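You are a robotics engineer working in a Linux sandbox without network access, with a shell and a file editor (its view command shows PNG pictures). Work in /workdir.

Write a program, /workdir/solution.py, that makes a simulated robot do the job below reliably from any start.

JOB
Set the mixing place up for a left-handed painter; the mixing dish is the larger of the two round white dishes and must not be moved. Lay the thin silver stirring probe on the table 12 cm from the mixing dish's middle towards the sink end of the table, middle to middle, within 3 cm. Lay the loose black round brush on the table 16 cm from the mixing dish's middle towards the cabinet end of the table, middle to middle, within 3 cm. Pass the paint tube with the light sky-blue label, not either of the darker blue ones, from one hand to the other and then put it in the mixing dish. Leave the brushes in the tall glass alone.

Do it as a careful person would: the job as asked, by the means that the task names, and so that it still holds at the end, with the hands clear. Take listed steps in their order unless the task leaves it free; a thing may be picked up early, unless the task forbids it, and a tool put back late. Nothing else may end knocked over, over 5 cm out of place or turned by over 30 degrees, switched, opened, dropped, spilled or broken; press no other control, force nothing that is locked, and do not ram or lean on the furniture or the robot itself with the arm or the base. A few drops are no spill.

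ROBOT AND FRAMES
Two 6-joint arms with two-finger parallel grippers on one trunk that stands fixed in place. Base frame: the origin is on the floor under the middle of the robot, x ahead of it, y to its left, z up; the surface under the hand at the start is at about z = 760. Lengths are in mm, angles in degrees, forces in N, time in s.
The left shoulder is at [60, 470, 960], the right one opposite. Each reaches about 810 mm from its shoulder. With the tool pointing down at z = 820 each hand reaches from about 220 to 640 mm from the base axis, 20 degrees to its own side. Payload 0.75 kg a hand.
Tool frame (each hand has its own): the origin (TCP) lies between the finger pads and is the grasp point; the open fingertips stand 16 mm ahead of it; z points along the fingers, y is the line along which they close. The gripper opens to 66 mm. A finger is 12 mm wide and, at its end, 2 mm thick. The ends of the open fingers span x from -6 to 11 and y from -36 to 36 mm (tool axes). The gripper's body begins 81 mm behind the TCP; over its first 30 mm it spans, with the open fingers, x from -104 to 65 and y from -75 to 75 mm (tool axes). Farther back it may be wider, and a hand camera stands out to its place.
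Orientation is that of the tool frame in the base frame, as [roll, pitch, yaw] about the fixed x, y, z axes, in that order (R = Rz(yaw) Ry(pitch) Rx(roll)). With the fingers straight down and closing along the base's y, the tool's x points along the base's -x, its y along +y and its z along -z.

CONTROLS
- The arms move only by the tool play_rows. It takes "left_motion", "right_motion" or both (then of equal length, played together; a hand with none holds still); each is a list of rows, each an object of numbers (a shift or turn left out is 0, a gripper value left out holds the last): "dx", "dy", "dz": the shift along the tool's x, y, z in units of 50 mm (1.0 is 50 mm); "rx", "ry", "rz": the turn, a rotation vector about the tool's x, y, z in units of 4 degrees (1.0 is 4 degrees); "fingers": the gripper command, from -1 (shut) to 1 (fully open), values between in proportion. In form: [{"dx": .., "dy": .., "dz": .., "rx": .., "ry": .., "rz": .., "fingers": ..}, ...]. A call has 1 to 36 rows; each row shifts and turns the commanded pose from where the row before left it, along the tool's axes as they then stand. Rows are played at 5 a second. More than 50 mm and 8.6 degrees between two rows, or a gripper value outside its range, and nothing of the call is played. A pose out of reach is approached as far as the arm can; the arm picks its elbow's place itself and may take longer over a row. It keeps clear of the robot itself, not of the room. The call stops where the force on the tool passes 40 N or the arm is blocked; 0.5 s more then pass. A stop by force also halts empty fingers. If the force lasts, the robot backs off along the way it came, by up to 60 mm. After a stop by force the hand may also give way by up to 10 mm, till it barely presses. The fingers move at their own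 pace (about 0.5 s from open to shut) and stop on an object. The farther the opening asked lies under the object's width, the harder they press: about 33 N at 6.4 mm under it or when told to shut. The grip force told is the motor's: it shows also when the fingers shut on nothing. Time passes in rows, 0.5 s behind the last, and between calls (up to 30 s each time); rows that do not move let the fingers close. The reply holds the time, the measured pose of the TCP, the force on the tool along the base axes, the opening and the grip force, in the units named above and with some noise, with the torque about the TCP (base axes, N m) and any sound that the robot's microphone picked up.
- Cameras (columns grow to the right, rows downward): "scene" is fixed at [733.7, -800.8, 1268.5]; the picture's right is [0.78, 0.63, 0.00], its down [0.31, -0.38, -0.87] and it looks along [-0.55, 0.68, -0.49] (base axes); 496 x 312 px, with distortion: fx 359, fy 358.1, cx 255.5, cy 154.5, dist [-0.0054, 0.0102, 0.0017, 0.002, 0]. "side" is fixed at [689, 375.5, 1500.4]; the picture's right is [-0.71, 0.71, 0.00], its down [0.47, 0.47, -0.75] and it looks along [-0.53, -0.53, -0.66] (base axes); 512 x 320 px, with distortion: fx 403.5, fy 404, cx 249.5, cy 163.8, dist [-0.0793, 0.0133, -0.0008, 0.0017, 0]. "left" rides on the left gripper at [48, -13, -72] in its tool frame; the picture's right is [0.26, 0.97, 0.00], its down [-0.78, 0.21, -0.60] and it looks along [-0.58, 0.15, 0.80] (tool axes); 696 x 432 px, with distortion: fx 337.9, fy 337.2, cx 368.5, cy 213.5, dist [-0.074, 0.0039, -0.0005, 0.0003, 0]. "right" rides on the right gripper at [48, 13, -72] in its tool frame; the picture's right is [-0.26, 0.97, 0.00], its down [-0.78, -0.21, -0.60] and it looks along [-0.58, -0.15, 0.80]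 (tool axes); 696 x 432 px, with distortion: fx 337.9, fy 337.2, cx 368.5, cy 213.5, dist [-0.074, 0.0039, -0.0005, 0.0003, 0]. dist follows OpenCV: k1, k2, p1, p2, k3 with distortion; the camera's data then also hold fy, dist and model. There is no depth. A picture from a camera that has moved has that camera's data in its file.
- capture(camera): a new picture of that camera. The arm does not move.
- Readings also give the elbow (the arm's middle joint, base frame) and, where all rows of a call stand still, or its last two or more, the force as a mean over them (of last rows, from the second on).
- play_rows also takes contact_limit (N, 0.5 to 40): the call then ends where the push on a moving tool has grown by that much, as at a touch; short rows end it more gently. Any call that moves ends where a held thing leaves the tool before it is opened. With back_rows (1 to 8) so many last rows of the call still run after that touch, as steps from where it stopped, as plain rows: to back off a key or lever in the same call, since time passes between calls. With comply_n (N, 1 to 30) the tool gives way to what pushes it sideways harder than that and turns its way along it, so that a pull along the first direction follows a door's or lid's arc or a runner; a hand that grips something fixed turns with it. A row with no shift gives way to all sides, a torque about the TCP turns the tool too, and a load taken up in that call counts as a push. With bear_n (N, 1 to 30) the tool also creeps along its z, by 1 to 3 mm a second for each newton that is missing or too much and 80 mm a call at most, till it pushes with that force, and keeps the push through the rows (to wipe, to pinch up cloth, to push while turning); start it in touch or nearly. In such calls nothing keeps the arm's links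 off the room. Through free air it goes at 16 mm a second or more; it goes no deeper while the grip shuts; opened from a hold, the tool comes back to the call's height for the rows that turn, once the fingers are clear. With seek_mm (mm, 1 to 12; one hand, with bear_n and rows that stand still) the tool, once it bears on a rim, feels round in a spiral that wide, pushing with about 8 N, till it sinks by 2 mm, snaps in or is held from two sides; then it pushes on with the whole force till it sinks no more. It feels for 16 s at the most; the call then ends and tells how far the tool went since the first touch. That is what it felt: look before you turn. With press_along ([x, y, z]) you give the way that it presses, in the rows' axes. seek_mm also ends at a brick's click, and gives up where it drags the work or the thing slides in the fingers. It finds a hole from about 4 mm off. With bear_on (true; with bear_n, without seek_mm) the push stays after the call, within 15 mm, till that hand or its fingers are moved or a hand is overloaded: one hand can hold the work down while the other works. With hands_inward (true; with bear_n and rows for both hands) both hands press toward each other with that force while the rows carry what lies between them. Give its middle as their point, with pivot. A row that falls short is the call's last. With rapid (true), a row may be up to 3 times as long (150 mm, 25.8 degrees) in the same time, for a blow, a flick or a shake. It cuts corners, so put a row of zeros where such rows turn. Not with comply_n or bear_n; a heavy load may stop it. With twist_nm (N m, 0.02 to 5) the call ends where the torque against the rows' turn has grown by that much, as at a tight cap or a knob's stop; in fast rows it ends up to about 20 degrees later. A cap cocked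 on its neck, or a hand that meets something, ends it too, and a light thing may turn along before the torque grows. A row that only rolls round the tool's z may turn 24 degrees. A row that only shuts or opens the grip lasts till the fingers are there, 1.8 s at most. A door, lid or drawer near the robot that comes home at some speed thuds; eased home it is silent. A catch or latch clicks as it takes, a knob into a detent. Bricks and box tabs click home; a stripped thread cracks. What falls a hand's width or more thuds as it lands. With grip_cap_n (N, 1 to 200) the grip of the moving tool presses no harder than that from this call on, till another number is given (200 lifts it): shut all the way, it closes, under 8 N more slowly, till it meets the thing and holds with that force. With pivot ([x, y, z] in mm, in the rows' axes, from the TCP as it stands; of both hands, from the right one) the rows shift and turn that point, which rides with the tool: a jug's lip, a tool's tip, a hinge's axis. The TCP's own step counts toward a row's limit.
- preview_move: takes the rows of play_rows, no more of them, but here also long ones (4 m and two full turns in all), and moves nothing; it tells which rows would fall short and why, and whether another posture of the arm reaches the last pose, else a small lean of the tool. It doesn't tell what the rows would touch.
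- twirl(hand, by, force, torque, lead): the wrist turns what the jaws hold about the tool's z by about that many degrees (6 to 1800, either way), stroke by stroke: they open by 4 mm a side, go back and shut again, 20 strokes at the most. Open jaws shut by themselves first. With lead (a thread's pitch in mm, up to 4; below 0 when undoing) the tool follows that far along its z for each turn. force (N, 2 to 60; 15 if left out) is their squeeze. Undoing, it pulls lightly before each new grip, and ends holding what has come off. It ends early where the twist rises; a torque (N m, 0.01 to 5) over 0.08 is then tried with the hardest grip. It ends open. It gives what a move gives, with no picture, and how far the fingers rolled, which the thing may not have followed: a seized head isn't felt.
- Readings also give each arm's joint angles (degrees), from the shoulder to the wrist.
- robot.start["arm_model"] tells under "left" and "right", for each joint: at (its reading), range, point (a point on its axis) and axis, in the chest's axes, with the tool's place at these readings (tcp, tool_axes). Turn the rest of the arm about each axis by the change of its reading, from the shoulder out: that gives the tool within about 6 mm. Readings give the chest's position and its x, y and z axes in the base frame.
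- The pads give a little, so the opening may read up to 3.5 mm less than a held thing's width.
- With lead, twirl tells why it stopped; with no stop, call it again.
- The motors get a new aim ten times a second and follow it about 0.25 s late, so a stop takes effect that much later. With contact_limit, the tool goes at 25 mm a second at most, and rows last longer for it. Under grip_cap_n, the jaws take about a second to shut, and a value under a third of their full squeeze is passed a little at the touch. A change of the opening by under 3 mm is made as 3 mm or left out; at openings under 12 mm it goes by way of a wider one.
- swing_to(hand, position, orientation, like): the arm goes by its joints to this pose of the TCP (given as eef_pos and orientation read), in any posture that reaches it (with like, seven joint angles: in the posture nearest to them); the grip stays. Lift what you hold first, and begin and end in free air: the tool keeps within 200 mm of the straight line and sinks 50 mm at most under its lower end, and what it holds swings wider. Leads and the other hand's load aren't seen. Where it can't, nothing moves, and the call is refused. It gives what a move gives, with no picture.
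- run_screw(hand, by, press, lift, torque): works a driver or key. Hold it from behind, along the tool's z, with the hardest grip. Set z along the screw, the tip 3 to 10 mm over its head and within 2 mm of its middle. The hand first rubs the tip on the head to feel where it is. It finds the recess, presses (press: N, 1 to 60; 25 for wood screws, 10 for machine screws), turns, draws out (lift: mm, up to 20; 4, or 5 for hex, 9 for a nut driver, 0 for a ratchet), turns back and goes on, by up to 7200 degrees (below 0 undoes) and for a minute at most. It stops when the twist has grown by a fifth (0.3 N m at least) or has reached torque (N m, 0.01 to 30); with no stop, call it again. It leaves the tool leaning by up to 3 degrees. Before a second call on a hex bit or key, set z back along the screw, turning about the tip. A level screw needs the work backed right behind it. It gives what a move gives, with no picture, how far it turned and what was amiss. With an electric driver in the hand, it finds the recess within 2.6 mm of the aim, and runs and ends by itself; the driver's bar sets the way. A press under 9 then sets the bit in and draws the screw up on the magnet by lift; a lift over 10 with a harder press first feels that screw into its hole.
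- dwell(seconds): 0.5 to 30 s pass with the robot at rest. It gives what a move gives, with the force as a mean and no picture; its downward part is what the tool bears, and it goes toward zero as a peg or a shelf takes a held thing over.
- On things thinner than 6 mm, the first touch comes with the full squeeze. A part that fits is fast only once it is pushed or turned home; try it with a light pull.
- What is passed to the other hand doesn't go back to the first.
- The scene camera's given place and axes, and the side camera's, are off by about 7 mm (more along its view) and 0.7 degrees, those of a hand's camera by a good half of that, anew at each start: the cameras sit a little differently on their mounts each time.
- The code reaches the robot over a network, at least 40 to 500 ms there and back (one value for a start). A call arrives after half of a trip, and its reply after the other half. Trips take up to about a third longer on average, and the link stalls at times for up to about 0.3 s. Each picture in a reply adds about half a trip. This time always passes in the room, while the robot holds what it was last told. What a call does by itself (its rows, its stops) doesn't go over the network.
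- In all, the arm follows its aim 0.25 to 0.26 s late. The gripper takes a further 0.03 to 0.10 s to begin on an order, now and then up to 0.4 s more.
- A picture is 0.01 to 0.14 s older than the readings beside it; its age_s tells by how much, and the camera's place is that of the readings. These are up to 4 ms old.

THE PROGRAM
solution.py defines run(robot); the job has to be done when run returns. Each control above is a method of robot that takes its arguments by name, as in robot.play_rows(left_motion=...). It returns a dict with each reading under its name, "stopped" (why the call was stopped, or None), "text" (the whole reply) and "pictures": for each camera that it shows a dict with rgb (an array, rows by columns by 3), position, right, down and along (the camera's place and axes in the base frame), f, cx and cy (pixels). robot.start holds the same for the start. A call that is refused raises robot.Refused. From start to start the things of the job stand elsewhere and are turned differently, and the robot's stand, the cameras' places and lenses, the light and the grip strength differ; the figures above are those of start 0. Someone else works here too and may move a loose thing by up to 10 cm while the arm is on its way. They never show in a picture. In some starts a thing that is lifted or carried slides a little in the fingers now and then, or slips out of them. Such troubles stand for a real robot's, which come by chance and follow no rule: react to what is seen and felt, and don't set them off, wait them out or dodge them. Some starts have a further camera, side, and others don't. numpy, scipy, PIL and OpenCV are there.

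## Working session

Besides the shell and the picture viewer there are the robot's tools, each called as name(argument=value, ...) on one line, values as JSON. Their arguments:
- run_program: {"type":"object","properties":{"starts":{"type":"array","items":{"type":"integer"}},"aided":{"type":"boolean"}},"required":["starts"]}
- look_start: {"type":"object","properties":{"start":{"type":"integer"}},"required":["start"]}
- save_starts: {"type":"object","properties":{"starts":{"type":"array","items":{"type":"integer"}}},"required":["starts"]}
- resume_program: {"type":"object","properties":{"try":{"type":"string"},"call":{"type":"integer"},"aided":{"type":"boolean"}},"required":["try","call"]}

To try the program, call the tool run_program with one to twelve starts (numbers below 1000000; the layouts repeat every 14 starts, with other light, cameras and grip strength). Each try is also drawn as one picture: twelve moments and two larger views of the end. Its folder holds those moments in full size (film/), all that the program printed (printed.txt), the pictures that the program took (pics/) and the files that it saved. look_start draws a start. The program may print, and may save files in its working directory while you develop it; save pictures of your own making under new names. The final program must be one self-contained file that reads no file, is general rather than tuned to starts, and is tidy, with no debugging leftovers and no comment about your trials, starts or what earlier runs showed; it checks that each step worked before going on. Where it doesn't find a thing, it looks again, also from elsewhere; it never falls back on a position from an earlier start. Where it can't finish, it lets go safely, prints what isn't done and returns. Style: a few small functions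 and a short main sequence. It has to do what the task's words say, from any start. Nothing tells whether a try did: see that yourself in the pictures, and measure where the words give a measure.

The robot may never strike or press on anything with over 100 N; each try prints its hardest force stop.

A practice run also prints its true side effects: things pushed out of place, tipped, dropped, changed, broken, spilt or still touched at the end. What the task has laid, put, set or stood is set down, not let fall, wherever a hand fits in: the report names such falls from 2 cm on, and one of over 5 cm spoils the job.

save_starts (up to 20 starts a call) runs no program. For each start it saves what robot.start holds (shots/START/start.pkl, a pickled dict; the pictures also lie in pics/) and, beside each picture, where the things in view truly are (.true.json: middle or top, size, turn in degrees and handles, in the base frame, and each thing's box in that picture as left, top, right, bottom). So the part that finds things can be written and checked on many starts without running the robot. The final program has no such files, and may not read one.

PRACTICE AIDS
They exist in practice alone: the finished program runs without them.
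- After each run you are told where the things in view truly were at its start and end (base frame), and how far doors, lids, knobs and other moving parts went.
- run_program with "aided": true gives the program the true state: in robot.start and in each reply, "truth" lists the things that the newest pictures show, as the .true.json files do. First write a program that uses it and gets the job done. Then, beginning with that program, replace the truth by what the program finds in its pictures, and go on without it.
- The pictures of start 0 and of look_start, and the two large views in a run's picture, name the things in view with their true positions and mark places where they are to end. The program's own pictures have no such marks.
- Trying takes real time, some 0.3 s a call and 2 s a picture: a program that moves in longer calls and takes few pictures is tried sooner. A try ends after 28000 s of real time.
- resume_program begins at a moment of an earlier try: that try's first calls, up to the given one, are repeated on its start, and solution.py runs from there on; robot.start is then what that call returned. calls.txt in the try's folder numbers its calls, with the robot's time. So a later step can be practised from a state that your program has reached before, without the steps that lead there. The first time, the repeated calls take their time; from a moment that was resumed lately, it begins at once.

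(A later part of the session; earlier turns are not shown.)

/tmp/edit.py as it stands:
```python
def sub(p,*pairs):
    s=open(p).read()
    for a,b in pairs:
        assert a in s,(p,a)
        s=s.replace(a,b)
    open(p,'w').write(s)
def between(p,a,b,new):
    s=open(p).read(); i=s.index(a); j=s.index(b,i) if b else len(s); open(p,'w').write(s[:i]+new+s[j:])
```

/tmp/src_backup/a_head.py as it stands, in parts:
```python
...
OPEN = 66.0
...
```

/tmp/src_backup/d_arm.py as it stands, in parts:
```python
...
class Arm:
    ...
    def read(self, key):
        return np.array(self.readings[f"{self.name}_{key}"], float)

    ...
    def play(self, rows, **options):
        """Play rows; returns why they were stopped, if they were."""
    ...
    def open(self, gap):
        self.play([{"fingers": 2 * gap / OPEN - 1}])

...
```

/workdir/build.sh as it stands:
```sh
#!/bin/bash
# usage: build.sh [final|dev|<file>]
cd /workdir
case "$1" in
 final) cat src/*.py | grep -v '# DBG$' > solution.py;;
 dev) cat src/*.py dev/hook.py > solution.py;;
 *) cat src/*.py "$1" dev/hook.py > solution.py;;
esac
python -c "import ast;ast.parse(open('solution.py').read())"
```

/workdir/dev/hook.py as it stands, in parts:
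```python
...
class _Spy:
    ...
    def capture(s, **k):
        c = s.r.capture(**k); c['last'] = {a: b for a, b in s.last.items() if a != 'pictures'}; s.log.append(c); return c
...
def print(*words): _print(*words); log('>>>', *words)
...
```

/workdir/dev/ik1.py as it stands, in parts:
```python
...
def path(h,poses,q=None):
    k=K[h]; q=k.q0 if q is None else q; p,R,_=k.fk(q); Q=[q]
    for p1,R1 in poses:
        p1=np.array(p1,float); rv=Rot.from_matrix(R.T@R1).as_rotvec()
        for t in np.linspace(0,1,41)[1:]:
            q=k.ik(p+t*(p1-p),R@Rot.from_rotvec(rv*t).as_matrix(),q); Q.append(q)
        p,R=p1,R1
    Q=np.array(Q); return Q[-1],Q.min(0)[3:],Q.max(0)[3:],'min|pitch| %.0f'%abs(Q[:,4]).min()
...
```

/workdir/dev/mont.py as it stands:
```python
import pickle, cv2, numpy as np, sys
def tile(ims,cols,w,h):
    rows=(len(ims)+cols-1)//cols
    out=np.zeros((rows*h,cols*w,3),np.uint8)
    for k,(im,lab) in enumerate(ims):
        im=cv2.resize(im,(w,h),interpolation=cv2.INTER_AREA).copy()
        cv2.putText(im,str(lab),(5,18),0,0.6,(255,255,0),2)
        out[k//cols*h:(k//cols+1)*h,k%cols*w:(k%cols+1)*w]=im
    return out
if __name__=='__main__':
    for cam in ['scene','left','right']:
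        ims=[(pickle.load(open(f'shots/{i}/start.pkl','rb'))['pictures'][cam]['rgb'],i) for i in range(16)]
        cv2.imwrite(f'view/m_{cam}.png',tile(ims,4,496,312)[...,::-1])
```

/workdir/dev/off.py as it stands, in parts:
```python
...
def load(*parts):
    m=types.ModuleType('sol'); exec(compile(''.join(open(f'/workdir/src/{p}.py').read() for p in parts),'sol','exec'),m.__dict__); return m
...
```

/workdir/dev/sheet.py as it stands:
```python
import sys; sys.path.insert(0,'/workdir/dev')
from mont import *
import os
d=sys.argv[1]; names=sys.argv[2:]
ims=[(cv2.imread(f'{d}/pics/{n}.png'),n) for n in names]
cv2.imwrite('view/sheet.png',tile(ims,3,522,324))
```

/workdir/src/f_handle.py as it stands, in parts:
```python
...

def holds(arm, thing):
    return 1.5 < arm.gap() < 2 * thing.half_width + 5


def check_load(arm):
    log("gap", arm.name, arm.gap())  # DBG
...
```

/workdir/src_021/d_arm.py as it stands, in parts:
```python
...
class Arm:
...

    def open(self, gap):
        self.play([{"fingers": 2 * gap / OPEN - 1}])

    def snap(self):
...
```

View /workdir/view/s404.png

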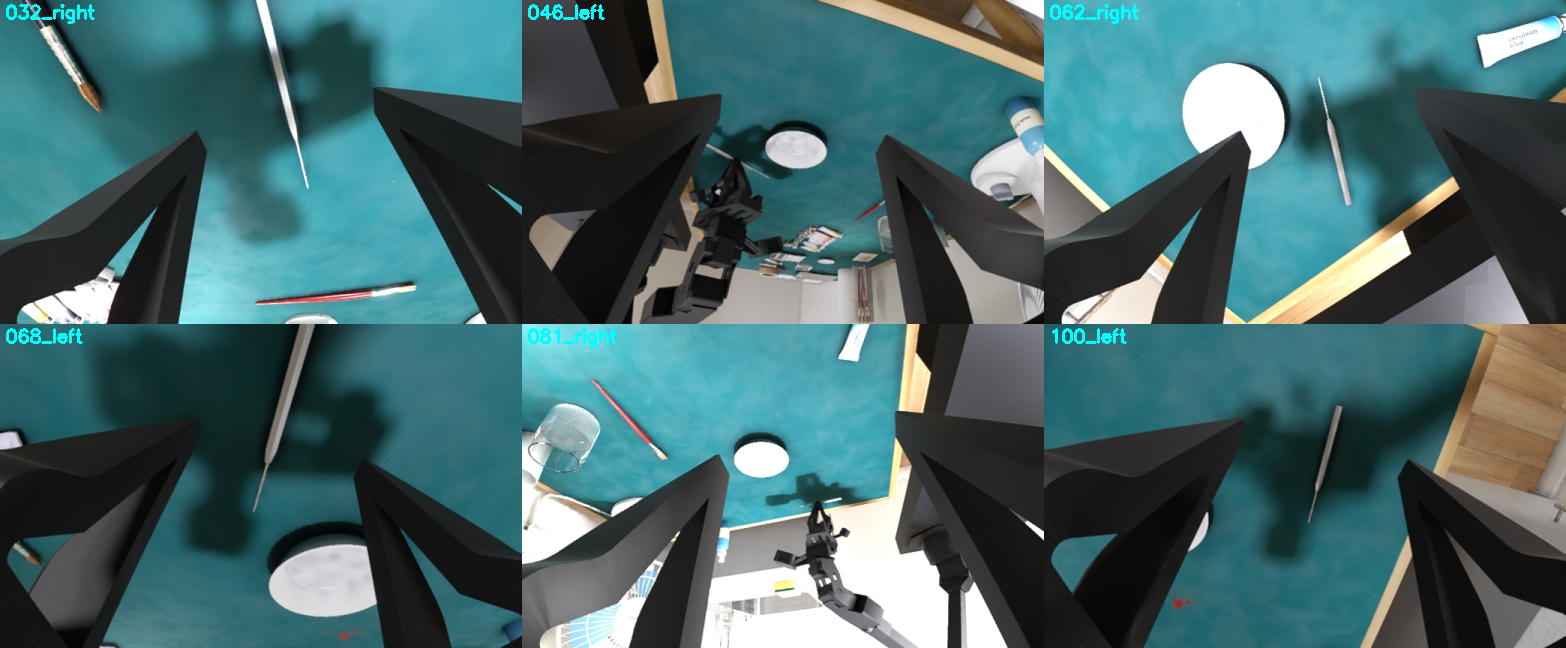

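View /workdir/view/s402.png

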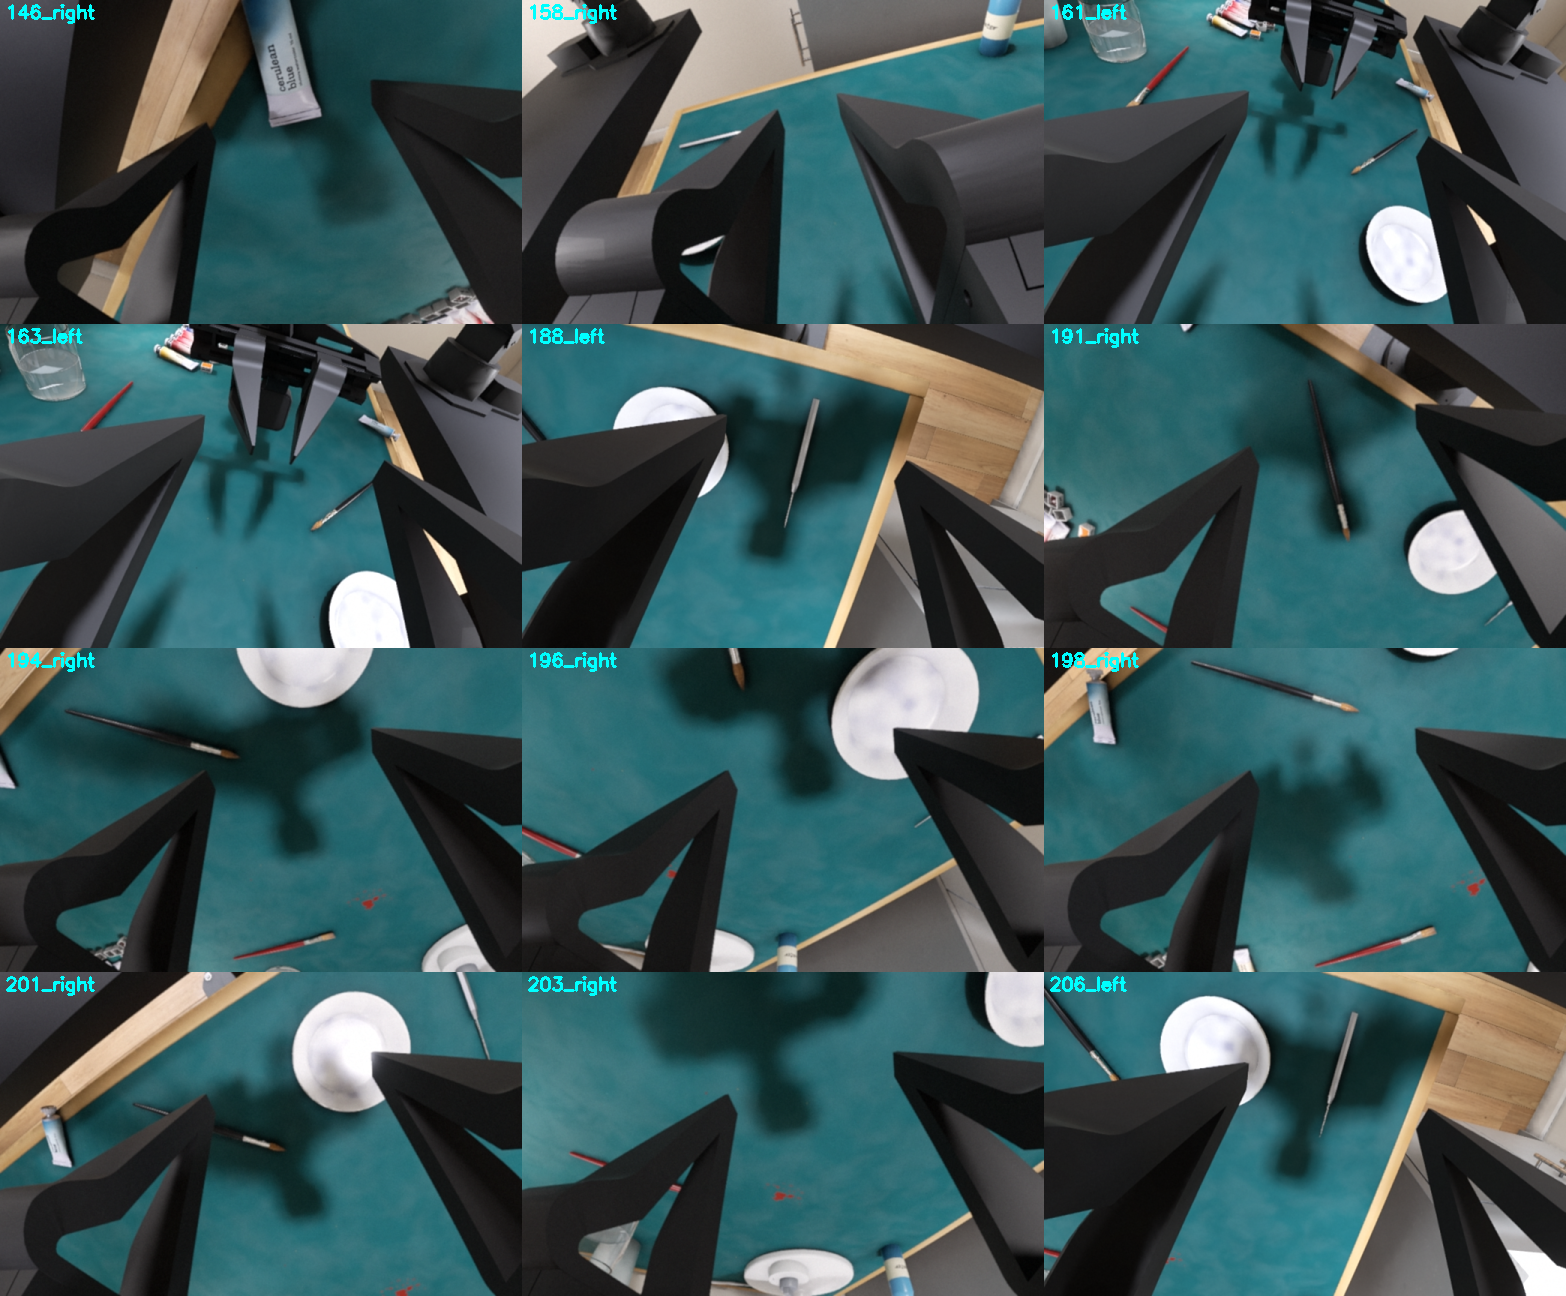

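```bash
cd /workdir; cp solution.py /tmp/final_v1.py; cat > solution.py <<'EOF'
def run(robot):
    s = robot.start
    print({k: v for k, v in s.items() if k.startswith("right") or k in ("stopped", "t")})
    print(s["text"][:700])
    for _ in range(2):
        r = robot.play_rows(right_motion=[{"fingers": -1}])
        print({k: v for k, v in r.items() if k.startswith("right") or k in ("stopped", "t")})
        print(r["text"][:500])
    robot.capture(camera="right")
EOF
```

```text
(no output)
```

resume_program(try="024_start402", call=127)

```text
start 402: the program ran to its end; ended at 178 s after 3 calls; force stops 1, the hardest at 40 N; side effects: tube cerulean is still touched; picture: runs/025_start402/film.png
truly, at the start (base frame, mm): stirring probe middle [335.0, -187.0, 764.0], turned 0.0 degrees; painting table middle [600.0, -500.0, 380.0], turned -90.0 degrees; round brush middle [335.0, -280.0, 764.0], turned 0.0 degrees; cerulean blue tube middle [228.0, -332.0, 768.0], turned 47.0 degrees; mixing dish middle [315.0, 18.0, 773.0], turned -90.0 degrees; cerulean blue tube cap middle [201.0, -307.0, 770.0], turned 47.0 degrees; mister button middle [695.0, 190.0, 871.0], slid to -0.0 (shut 0.0, open 6.0); mister pump head middle [695.0, 190.0, 813.0], turned -90.0 degrees; sponge middle [570.0, 397.0, 926.0]; water mister middle [695.0, 190.0, 808.0], turned -90.0 degrees; arylide yellow deep half pan middle [567.0, -383.0, 765.0], turned 4.0 degrees; quinacridone gold half pan middle [548.0, -440.0, 765.0], turned 12.0 degrees; quinacridone burnt orange half pan middle [564.0, -425.0, 765.0], turned -56.0 degrees; quinacridone red half pan middle [566.0, -451.0, 765.0], turned -98.0 degrees; arylide yellow deep tube middle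 [624.0, -387.0, 768.0], turned -105.0 degrees; flat brush middle [666.0, -200.0, 764.0], turned 88.0 degrees
truly, at the end (base frame, mm): stirring probe middle [314.0, 139.0, 763.0], turned -1.0 degrees; painting table middle [600.0, -500.0, 380.0], turned -90.0 degrees; round brush middle [311.0, -146.0, 764.0], turned 45.0 degrees; cerulean blue tube middle [228.0, -332.0, 768.0], turned 46.0 degrees; mixing dish middle [315.0, 18.0, 773.0], turned -90.0 degrees; cerulean blue tube cap middle [201.0, -306.0, 771.0], turned 46.0 degrees; sponge middle [570.0, 397.0, 926.0]; quinacridone gold half pan middle [548.0, -440.0, 765.0], turned 12.0 degrees; arylide yellow deep half pan middle [567.0, -383.0, 765.0], turned 4.0 degrees; quinacridone burnt orange half pan middle [564.0, -425.0, 765.0], turned -56.0 degrees; quinacridone red half pan middle [566.0, -451.0, 765.0], turned -98.0 degrees; quinacridone burnt orange tube middle [617.0, -428.0, 768.0], turned -97.0 degrees; arylide yellow deep tube middle [624.0, -387.0, 768.0], turned -105.0 degrees; quinacridone red tube middle [614.0, -450.0, 768.0], turned -97.0 degrees
truly, parts that move: mister button slides from 0 (shut) to 6 (open) mm: -0 at the start, -0 to -0 on the way, -0 at the end
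0]
left_mean force: [5.39, -2.94, -0.08]
left_wrist_torque: [0.03, -0.32, 0.08]
left_finger_gap: 66.0
left_finger_force: 0.1
left_joint angles: [26.8, -19.9, 0.0, 125.8, 18.2, 67.9, -67.3]
left_elbow: [19.1, 491.0, 1262.1]
right_eef_pos: [240.0, -346.8, 776.4]
right_orientation: [179.9, -1.2, 132.1]
right_ft_force: [2.1, 1.4, 3.7]
right_mean force: [3.45, 1.05, 14.5]
right_wrist_torque: [-0.15, 0.05, 0.1]
right_finger_gap: 21.6
right_finger_force: 33.2
right_joint angles: [33.3, 7.1, 0.0, 148.9, 3.0, 24.1, 78.4]
right_elbow: [141.1, -417.0, 1249.9]
right joints allow a turn abou
{'stopped': None, 't': 176.9, 'right_eef_pos': [239.9, -346.9, 776.5], 'right_orientation': [179.9, -1.3, 132.1], 'right_ft_force': [2.5, 3.0, 2.2], 'right_mean force': [2.12, 2.7, 1.96], 'right_wrist_torque': [-0.24, 0.3, 0.05], 'right_finger_gap': 21.6, 'right_finger_force': 32.9, 'right_joint angles': [33.2, 7.1, 0.0, 148.9, 3.2, 24.1, 78.0], 'right_elbow': [141.1, -417.0, 1249.9], "right joints allow a turn about the tool's z of": [80.0, -240.0]}
t: 176.9
left_eef_pos: [272.1, 298.1, 990.6]
left_orientation: [-178.0, 18.2, 92.3]
left_ft_force: [-0.6, -0.3, 0.0]
left_mean force: [-1.06, -0.64, -0.99]
left_wrist_torque: [0.01, -0.28, 0.07]
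left_finger_gap: 66.0
left_finger_force: 0.0
left_joint angles: [26.8, -19.9, 0.0, 125.8, 18.2, 67.9, -67.3]
left_elbow: [19.1, 491.0, 1262.1]
right_eef_pos: [239.9, -346.9, 776.5]
right_orientation: [179.9, -1.3, 132.1]
right_ft_force: [2.5, 3.0, 2.2]
right_mean force: [2.12, 2.7, 1.96]
right_wrist_torq
{'stopped': None, 't': 177.7, 'right_eef_pos': [239.9, -347.0, 776.5], 'right_orientation': [179.9, -1.3, 132.1], 'right_ft_force': [2.5, 2.8, 2.3], 'right_mean force': [2.13, 2.81, 2.53], 'right_wrist_torque': [-0.25, 0.29, 0.06], 'right_finger_gap': 21.6, 'right_finger_force': 33.3, 'right_joint angles': [33.2, 7.1, 0.0, 148.9, 3.2, 24.1, 78.0], 'right_elbow': [141.1, -417.0, 1249.9], "right joints allow a turn about the tool's z of": [80.0, -240.0]}
t: 177.7
left_eef_pos: [272.1, 298.1, 990.6]
left_orientation: [-178.0, 18.2, 92.3]
left_ft_force: [-1.5, -0.4, -1.5]
left_mean force: [-1.26, -0.62, -0.88]
left_wrist_torque: [-0.01, -0.28, 0.05]
left_finger_gap: 66.0
left_finger_force: 0.0
left_joint angles: [26.8, -19.9, 0.0, 125.8, 18.2, 67.9, -67.3]
left_elbow: [19.1, 491.0, 1262.1]
right_eef_pos: [239.9, -347.0, 776.5]
right_orientation: [179.9, -1.3, 132.1]
right_ft_force: [2.5, 2.8, 2.3]
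right_mean force: [2.13, 2.81, 2.53]
right_wrist_t
```

```bash
cd /workdir; cat > solution.py <<'EOF'
def run(robot):
    s = robot.start
    print({k: v for k, v in s.items() if k.startswith("right") or k in ("stopped", "t")})
    print([l for l in s["text"].splitlines() if not l.startswith(("left", "right"))])
    robot.capture(camera="right")
EOF
cat runs/025_start402/printed.txt | head -3 | cut -c1-900
```

```text
{'stopped': 'stopped in row 1 (right hand): the force on the tool passed its limit at 40 N (the readings are from after the stop); the commanded pose is now the measured one', 't': 176.0, 'right_eef_pos': [240.0, -346.8, 776.4], 'right_orientation': [179.9, -1.2, 132.1], 'right_ft_force': [2.1, 1.4, 3.7], 'right_mean force': [3.45, 1.05, 14.5], 'right_wrist_torque': [-0.15, 0.05, 0.1], 'right_finger_gap': 21.6, 'right_finger_force': 33.2, 'right_joint angles': [33.3, 7.1, 0.0, 148.9, 3.0, 24.1, 78.4], 'right_elbow': [141.1, -417.0, 1249.9], "right joints allow a turn about the tool's z of": [80.0, -240.0]}
t: 176.0
left_eef_pos: [272.1, 298.0, 990.5]
```

resume_program(try="024_start402", call=128)

```text
start 402: the program ran to its end; ended at 177 s after 1 calls; force stops 1, the hardest at 40 N; side effects: tube cerulean is still touched; picture: runs/026_start402/film.png
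truly, at the start (base frame, mm): stirring probe middle [335.0, -187.0, 764.0], turned 0.0 degrees; painting table middle [600.0, -500.0, 380.0], turned -90.0 degrees; round brush middle [335.0, -280.0, 764.0], turned 0.0 degrees; cerulean blue tube middle [228.0, -332.0, 768.0], turned 47.0 degrees; mixing dish middle [315.0, 18.0, 773.0], turned -90.0 degrees; cerulean blue tube cap middle [201.0, -307.0, 770.0], turned 47.0 degrees; mister button middle [695.0, 190.0, 871.0], slid to -0.0 (shut 0.0, open 6.0); mister pump head middle [695.0, 190.0, 813.0], turned -90.0 degrees; sponge middle [570.0, 397.0, 926.0]; water mister middle [695.0, 190.0, 808.0], turned -90.0 degrees; arylide yellow deep half pan middle [567.0, -383.0, 765.0], turned 4.0 degrees; quinacridone gold half pan middle [548.0, -440.0, 765.0], turned 12.0 degrees; quinacridone burnt orange half pan middle [564.0, -425.0, 765.0], turned -56.0 degrees; quinacridone red half pan middle [566.0, -451.0, 765.0], turned -98.0 degrees; arylide yellow deep tube middle [624.0, -387.0, 768.0], turned -105.0 degrees; flat brush middle [666.0, -200.0, 764.0], turned 88.0 degrees
truly, at the end (base frame, mm): stirring probe middle [314.0, 139.0, 763.0], turned -1.0 degrees; painting table middle [600.0, -500.0, 380.0], turned -90.0 degrees; round brush middle [311.0, -146.0, 764.0], turned 45.0 degrees; cerulean blue tube middle [231.0, -329.0, 768.0], turned 55.0 degrees; mixing dish middle [315.0, 18.0, 773.0], turned -90.0 degrees; cerulean blue tube cap middle [201.0, -307.0, 770.0], turned 55.0 degrees; quinacridone gold half pan middle [548.0, -440.0, 765.0], turned 12.0 degrees; sponge middle [570.0, 397.0, 926.0]; arylide yellow deep half pan middle [567.0, -383.0, 765.0], turned 4.0 degrees; quinacridone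 burnt orange half pan middle [564.0, -425.0, 765.0], turned -56.0 degrees; quinacridone red half pan middle [566.0, -451.0, 765.0], turned -98.0 degrees; french ultramarine half pan middle [553.0, -542.0, 765.0], turned -84.0 degrees; quinacridone gold tube middle [534.0, -594.0, 766.0], turned 3.0 degrees; sap green half pan middle [555.0, -562.0, 765.0], turned -92.0 degrees; quinacridone burnt orange tube middle [617.0, -428.0, 768.0], turned -97.0 degrees; arylide yellow deep tube middle [624.0, -387.0, 768.0], turned -105.0 degrees
truly, parts that move: mister button slides from 0 (shut) to 6 (open) mm: -0 at the start, -0 to -0 on the way, -0 at the end
{'stopped': None, 't': 176.9, 'right_eef_pos': [247.1, -344.5, 785.8], 'right_orientation': [177.7, -0.4, 131.7], 'right_ft_force': [6.5, 3.0, -9.2], 'right_wrist_torque': [-0.06, 0.25, -0.01], 'right_finger_gap': 23.5, 'right_finger_force': 0.1, 'right_joint angles': [33.2, 4.7, 0.0, 148.9, 1.9, 24.1, 79.8], 'right_elbow': [130.0, -424.0, 1254.0], "right joints allow a turn about the tool's z of": [90.0, -250.0]}
['t: 176.9', 'chest position: [0.0, -0.0, 960.1]', 'chest axes: [[1.0, 0.0, 0.0], [0.0, 1.0, 0.0], [0.0, 0.0, 1.0]]', 'stops so far: 1, the hardest at 40 N']
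```

```bash
cd /workdir; cp /tmp/final_v1.py solution.py; python - <<'EOF'
import pickle,glob,numpy as np
low=[];allf=[];stops=[]
for f in sorted(glob.glob('runs/0*/calls.pkl')):
    try: C=pickle.load(open(f,'rb'))
    except Exception as e: continue
    shut={'left':False,'right':False}; fs=[]
    for i,c in enumerate(C):
        n,k,r=c[:3]
        if n!='play_rows': continue
        for h in shut:
            rows=k.get(h+'_motion')
            if rows:
                for x in rows:
                    if 'fingers' in x: shut[h]=x['fingers']<-0.95
                if 'fingers' in rows[0] and r['stopped']: stops.append((f,i,rows[0]['fingers'],r['stopped'][:70]))
            if shut[h] and 1.5<r[h+'_finger_gap']<34:
                fs.append(r[h+'_finger_force'])
                if r[h+'_finger_force']<15: low.append((f,i,h,r[h+'_finger_gap'],r[h+'_finger_force'],str(r['stopped'])[:60]))
    if fs: allf.append((min(fs),np.median(fs),max(fs)))
allf=np.array(allf); print(len(allf),'runs; median force range',allf[:,1].min(),allf[:,1].max())
print(len(low)); [print(l) for l in low[:40]]
print('stopped finger calls'); [print(s) for s in stops]
EOF
```

```text
94 runs; median force range 20.9 33.1
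7
('runs/010_start35/calls.pkl', 284, 'right', 7.0, 0.3, 'None')
('runs/011_start46/calls.pkl', 101, 'right', 7.5, 0.0, 'None')
('runs/013_start63/calls.pkl', 46, 'left', 6.8, 0.5, 'None')
('runs/014_start105/calls.pkl', 88, 'right', 7.8, 0.1, 'None')
('runs/014_start111/calls.pkl', 21, 'right', 5.6, 0.5, 'None')
('runs/020_start120/calls.pkl', 46, 'left', 6.8, 0.2, 'None')
('runs/021_start309/calls.pkl', 69, 'right', 7.4, 0.1, 'None')
stopped finger calls
('runs/008_start28/calls.pkl', 18, -1.0, 'stopped in row 1 (right hand): the force on the tool passed its limit ')
('runs/013_start36/calls.pkl', 167, -1.0, 'stopped in row 1 (right hand): the held thing left the tool; the comma')
('runs/019_start253/calls.pkl', 107, 1.0, 'stopped in row 1 (left hand): the held thing left the tool; the comman')
```

View /workdir/runs/019_start244/film.png

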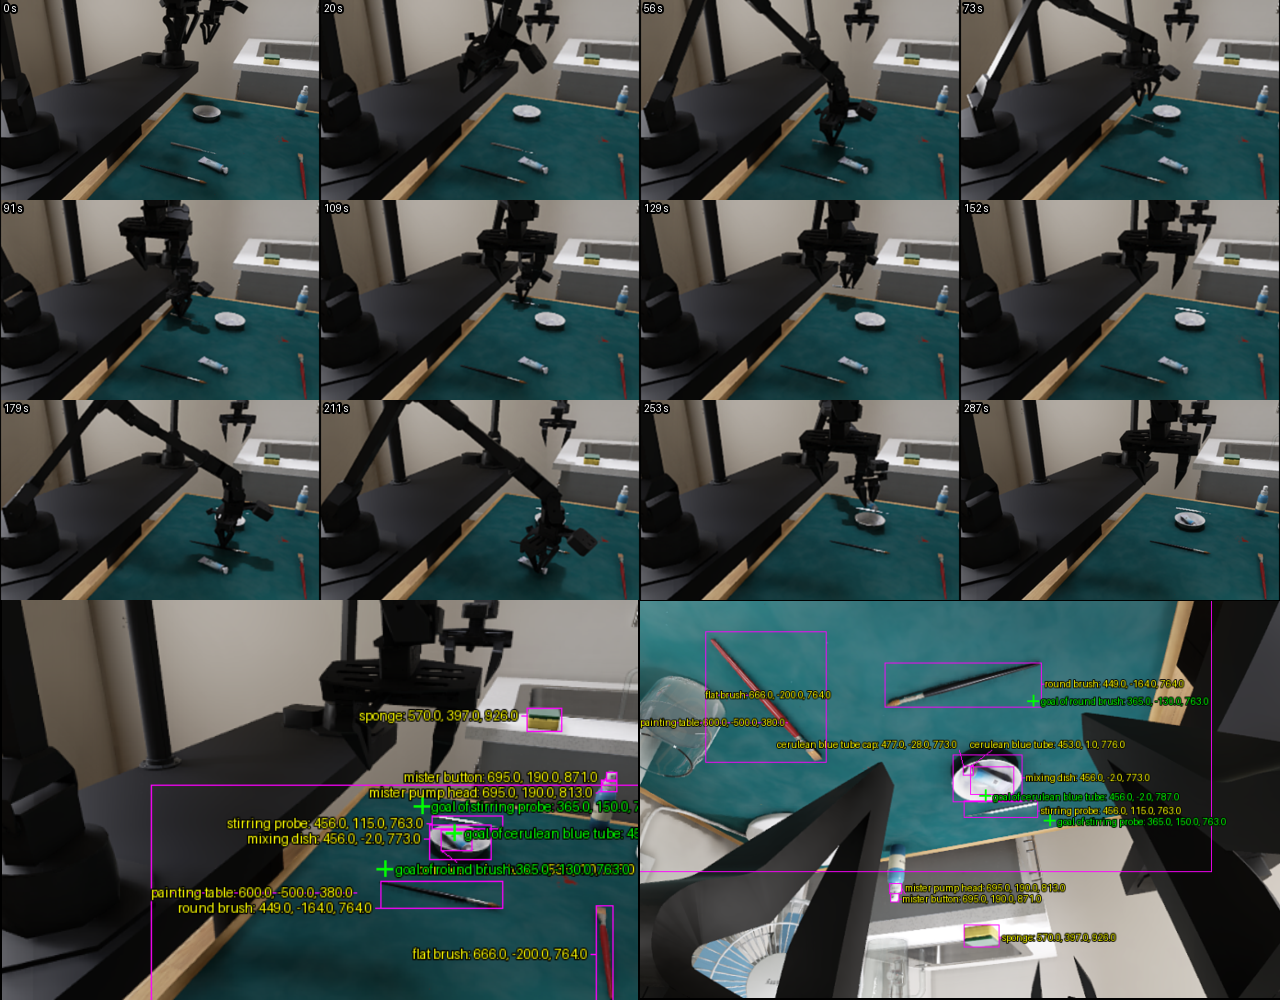

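```bash
cd /workdir; python - <<'EOF'
import pickle,numpy as np
for f,i,h in [('runs/010_start35',284,'right'),('runs/011_start46',101,'right'),('runs/013_start63',46,'left'),('runs/014_start105',88,'right'),('runs/014_start111',21,'right'),('runs/020_start120',46,'left'),('runs/021_start309',69,'right'),('runs/008_start28',18,'right'),('runs/013_start36',167,'right'),('runs/019_start253',107,'left')]:
    C=pickle.load(open(f+'/calls.pkl','rb'))
    print(f,[(j,C[j][2].get(h+'_finger_gap'),C[j][2].get(h+'_finger_force'),'S' if C[j][2].get('stopped') else '') for j in range(i-1,min(i+5,len(C)))])
EOF
```

```text
runs/010_start35 [(283, 5.8, 32.9, ''), (284, 7.0, 0.3, ''), (285, 5.8, 33.0, ''), (286, 5.5, 32.9, ''), (287, 5.5, 32.8, ''), (288, 5.0, 33.4, '')]
runs/011_start46 [(100, 6.4, 33.4, ''), (101, 7.5, 0.0, ''), (102, 6.4, 32.8, ''), (103, 6.4, 33.3, ''), (104, 6.4, 33.3, ''), (105, 6.4, 33.2, '')]
runs/013_start63 [(45, 5.8, 21.5, ''), (46, 6.8, 0.5, ''), (47, 5.8, 21.9, ''), (48, 5.8, 22.5, ''), (49, 5.8, 22.3, ''), (50, 5.8, 21.8, '')]
runs/014_start105 [(87, 6.6, 27.7, ''), (88, 7.8, 0.1, ''), (89, 6.6, 27.9, ''), (90, 6.6, 28.1, ''), (91, 6.6, 28.4, ''), (92, 6.6, 27.9, '')]
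runs/014_start111 [(20, 5.0, 32.4, ''), (21, 5.6, 0.5, ''), (22, 5.0, 32.8, ''), (23, 5.0, 32.6, ''), (24, 5.0, 33.2, ''), (25, 5.0, 33.1, '')]
runs/020_start120 [(45, 5.7, 33.4, ''), (46, 6.8, 0.2, ''), (47, 5.7, 32.6, ''), (48, 5.7, 33.2, ''), (49, 5.7, 33.6, ''), (50, 5.7, 32.6, '')]
runs/021_start309 [(68, 6.7, 26.5, ''), (69, 7.4, 0.1, ''), (70, 6.7, 27.0, ''), (71, 6.7, 27.2, ''), (72, 6.7, 26.3, ''), (73, 6.2, 26.6, '')]
runs/008_start28 [(17, 46.6, 1.8, ''), (18, 35.7, 0.1, 'S')]
runs/013_start36 [(166, 17.7, 32.8, ''), (167, 0.0, 25.8, 'S'), (168, 65.9, 0.1, ''), (169, 65.9, 0.0, ''), (170, 65.9, 0.1, ''), (171, 65.9, 0.0, '')]
runs/019_start253 [(106, 22.3, 32.8, ''), (107, 0.0, 25.9, 'S'), (108, 0.0, 26.2, ''), (109, 0.0, 25.6, ''), (110, 12.1, 0.0, ''), (111, 66.0, 0.1, '')]
```

```bash
cd /workdir; cat > /tmp/fix.py <<'EOF'
import sys; sys.path.insert(0,'/tmp')
from edit import sub
import glob
arm=[p for p in glob.glob('src/*.py') if 'def open(self, gap)' in open(p).read()][0]
sub(arm,("""        self.play([{"fingers": 2 * gap / OPEN - 1}])
""","""        \"\"\"Set the fingers; a stop halts them, so the order is then given again.\"\"\"
        for _ in range(3):
            if not self.play([{"fingers": 2 * gap / OPEN - 1}]):
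                return
"""))
sub('src/f_handle.py',("""def holds(arm, thing):
""","""def holds(arm, thing):
    \"\"\"Whether the shut fingers have the thing between them; slack fingers are shut again first.\"\"\"
    if arm.read("finger_force") < 5:
        arm.open(0)
"""))
EOF
python /tmp/fix.py; ./build.sh final; diff /tmp/final_v1.py solution.py
for s in 403 410; do ls runs/024_start$s/pics | grep png | tr '\n' ' '; echo; done
```

```text
611c611,614
<         self.play([{"fingers": 2 * gap / OPEN - 1}])
---
>         """Set the fingers; a stop halts them, so the order is then given again."""
>         for _ in range(3):
>             if not self.play([{"fingers": 2 * gap / OPEN - 1}]):
>                 return
881a885,887
>     """Whether the shut fingers have the thing between them; slack fingers are shut again first."""
>     if arm.read("finger_force") < 5:
>         arm.open(0)
000_left.png 000_right.png 000_scene.png 000_side.png 003_left.png 006_left.png 008_left.png 010_left.png 014_right.png 016_right.png 019_right.png 021_right.png 023_right.png 027_right.png 033_right.png 046_left.png 058_right.png 064_left.png 079_left.png 083_left.png 098_right.png 110_left.png 114_right.png 118_right.png 131_left.png 144_left.png 147_right.png 150_right.png 154_right.png 166_right.png 169_left.png 172_left.png 182_left.png 187_right.png 198_left.png 202_right.png 205_left.png 
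000_left.png 000_right.png 000_scene.png 000_side.png 002_left.png 004_left.png 007_left.png 009_left.png 013_right.png 016_right.png 018_right.png 020_right.png 023_right.png 027_right.png 032_right.png 047_right.png 053_right.png 067_left.png 080_right.png 086_left.png 099_right.png 111_left.png 115_right.png 119_right.png 131_left.png 146_left.png 150_right.png 152_right.png 156_right.png 169_right.png 172_left.png 175_left.png 185_left.png 190_right.png 200_left.png 203_right.png 207_left.png 
```

```bash
cd /workdir; python dev/sheet.py runs/024_start403 058_right 064_left 079_left; cp view/sheet.png view/a.png; python dev/sheet.py runs/024_start410 027_right 032_right 047_right; python -c "
import cv2,numpy as np
cv2.imwrite('view/ab.png',np.vstack([cv2.imread('view/a.png'),cv2.imread('view/sheet.png')]))"; sed -n 50,68p runs/024_start403/calls.txt | tr '\n' ';'; echo; sed -n 24,42p runs/024_start410/calls.txt | tr '\n' ';'
```

```text
50 74.2 s play_rows;51 74.4 s preview_move;52 77.5 s play_rows;53 78.3 s play_rows;54 78.5 s capture;55 80.2 s play_rows;56 81.3 s play_rows;57 83.2 s play_rows;58 84.0 s play_rows;59 85.1 s play_rows;60 87.0 s play_rows;61 88.2 s play_rows;62 89.5 s play_rows;63 90.8 s play_rows;64 91.7 s play_rows;65 93.0 s play_rows;66 93.2 s capture;67 95.8 s preview_move;68 96.9 s play_rows;
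24 50.5 s play_rows;25 51.8 s play_rows;26 52.4 s capture;27 54.7 s play_rows;28 56.4 s play_rows;29 58.6 s play_rows;30 59.8 s play_rows;31 61.2 s play_rows;32 62.6 s play_rows;33 64.1 s play_rows;34 65.8 s play_rows;35 67.4 s play_rows;36 68.7 s play_rows;37 70.3 s play_rows;38 70.8 s capture;39 73.7 s preview_move;40 75.3 s play_rows;41 76.6 s play_rows;42 77.8 s play_rows;
```

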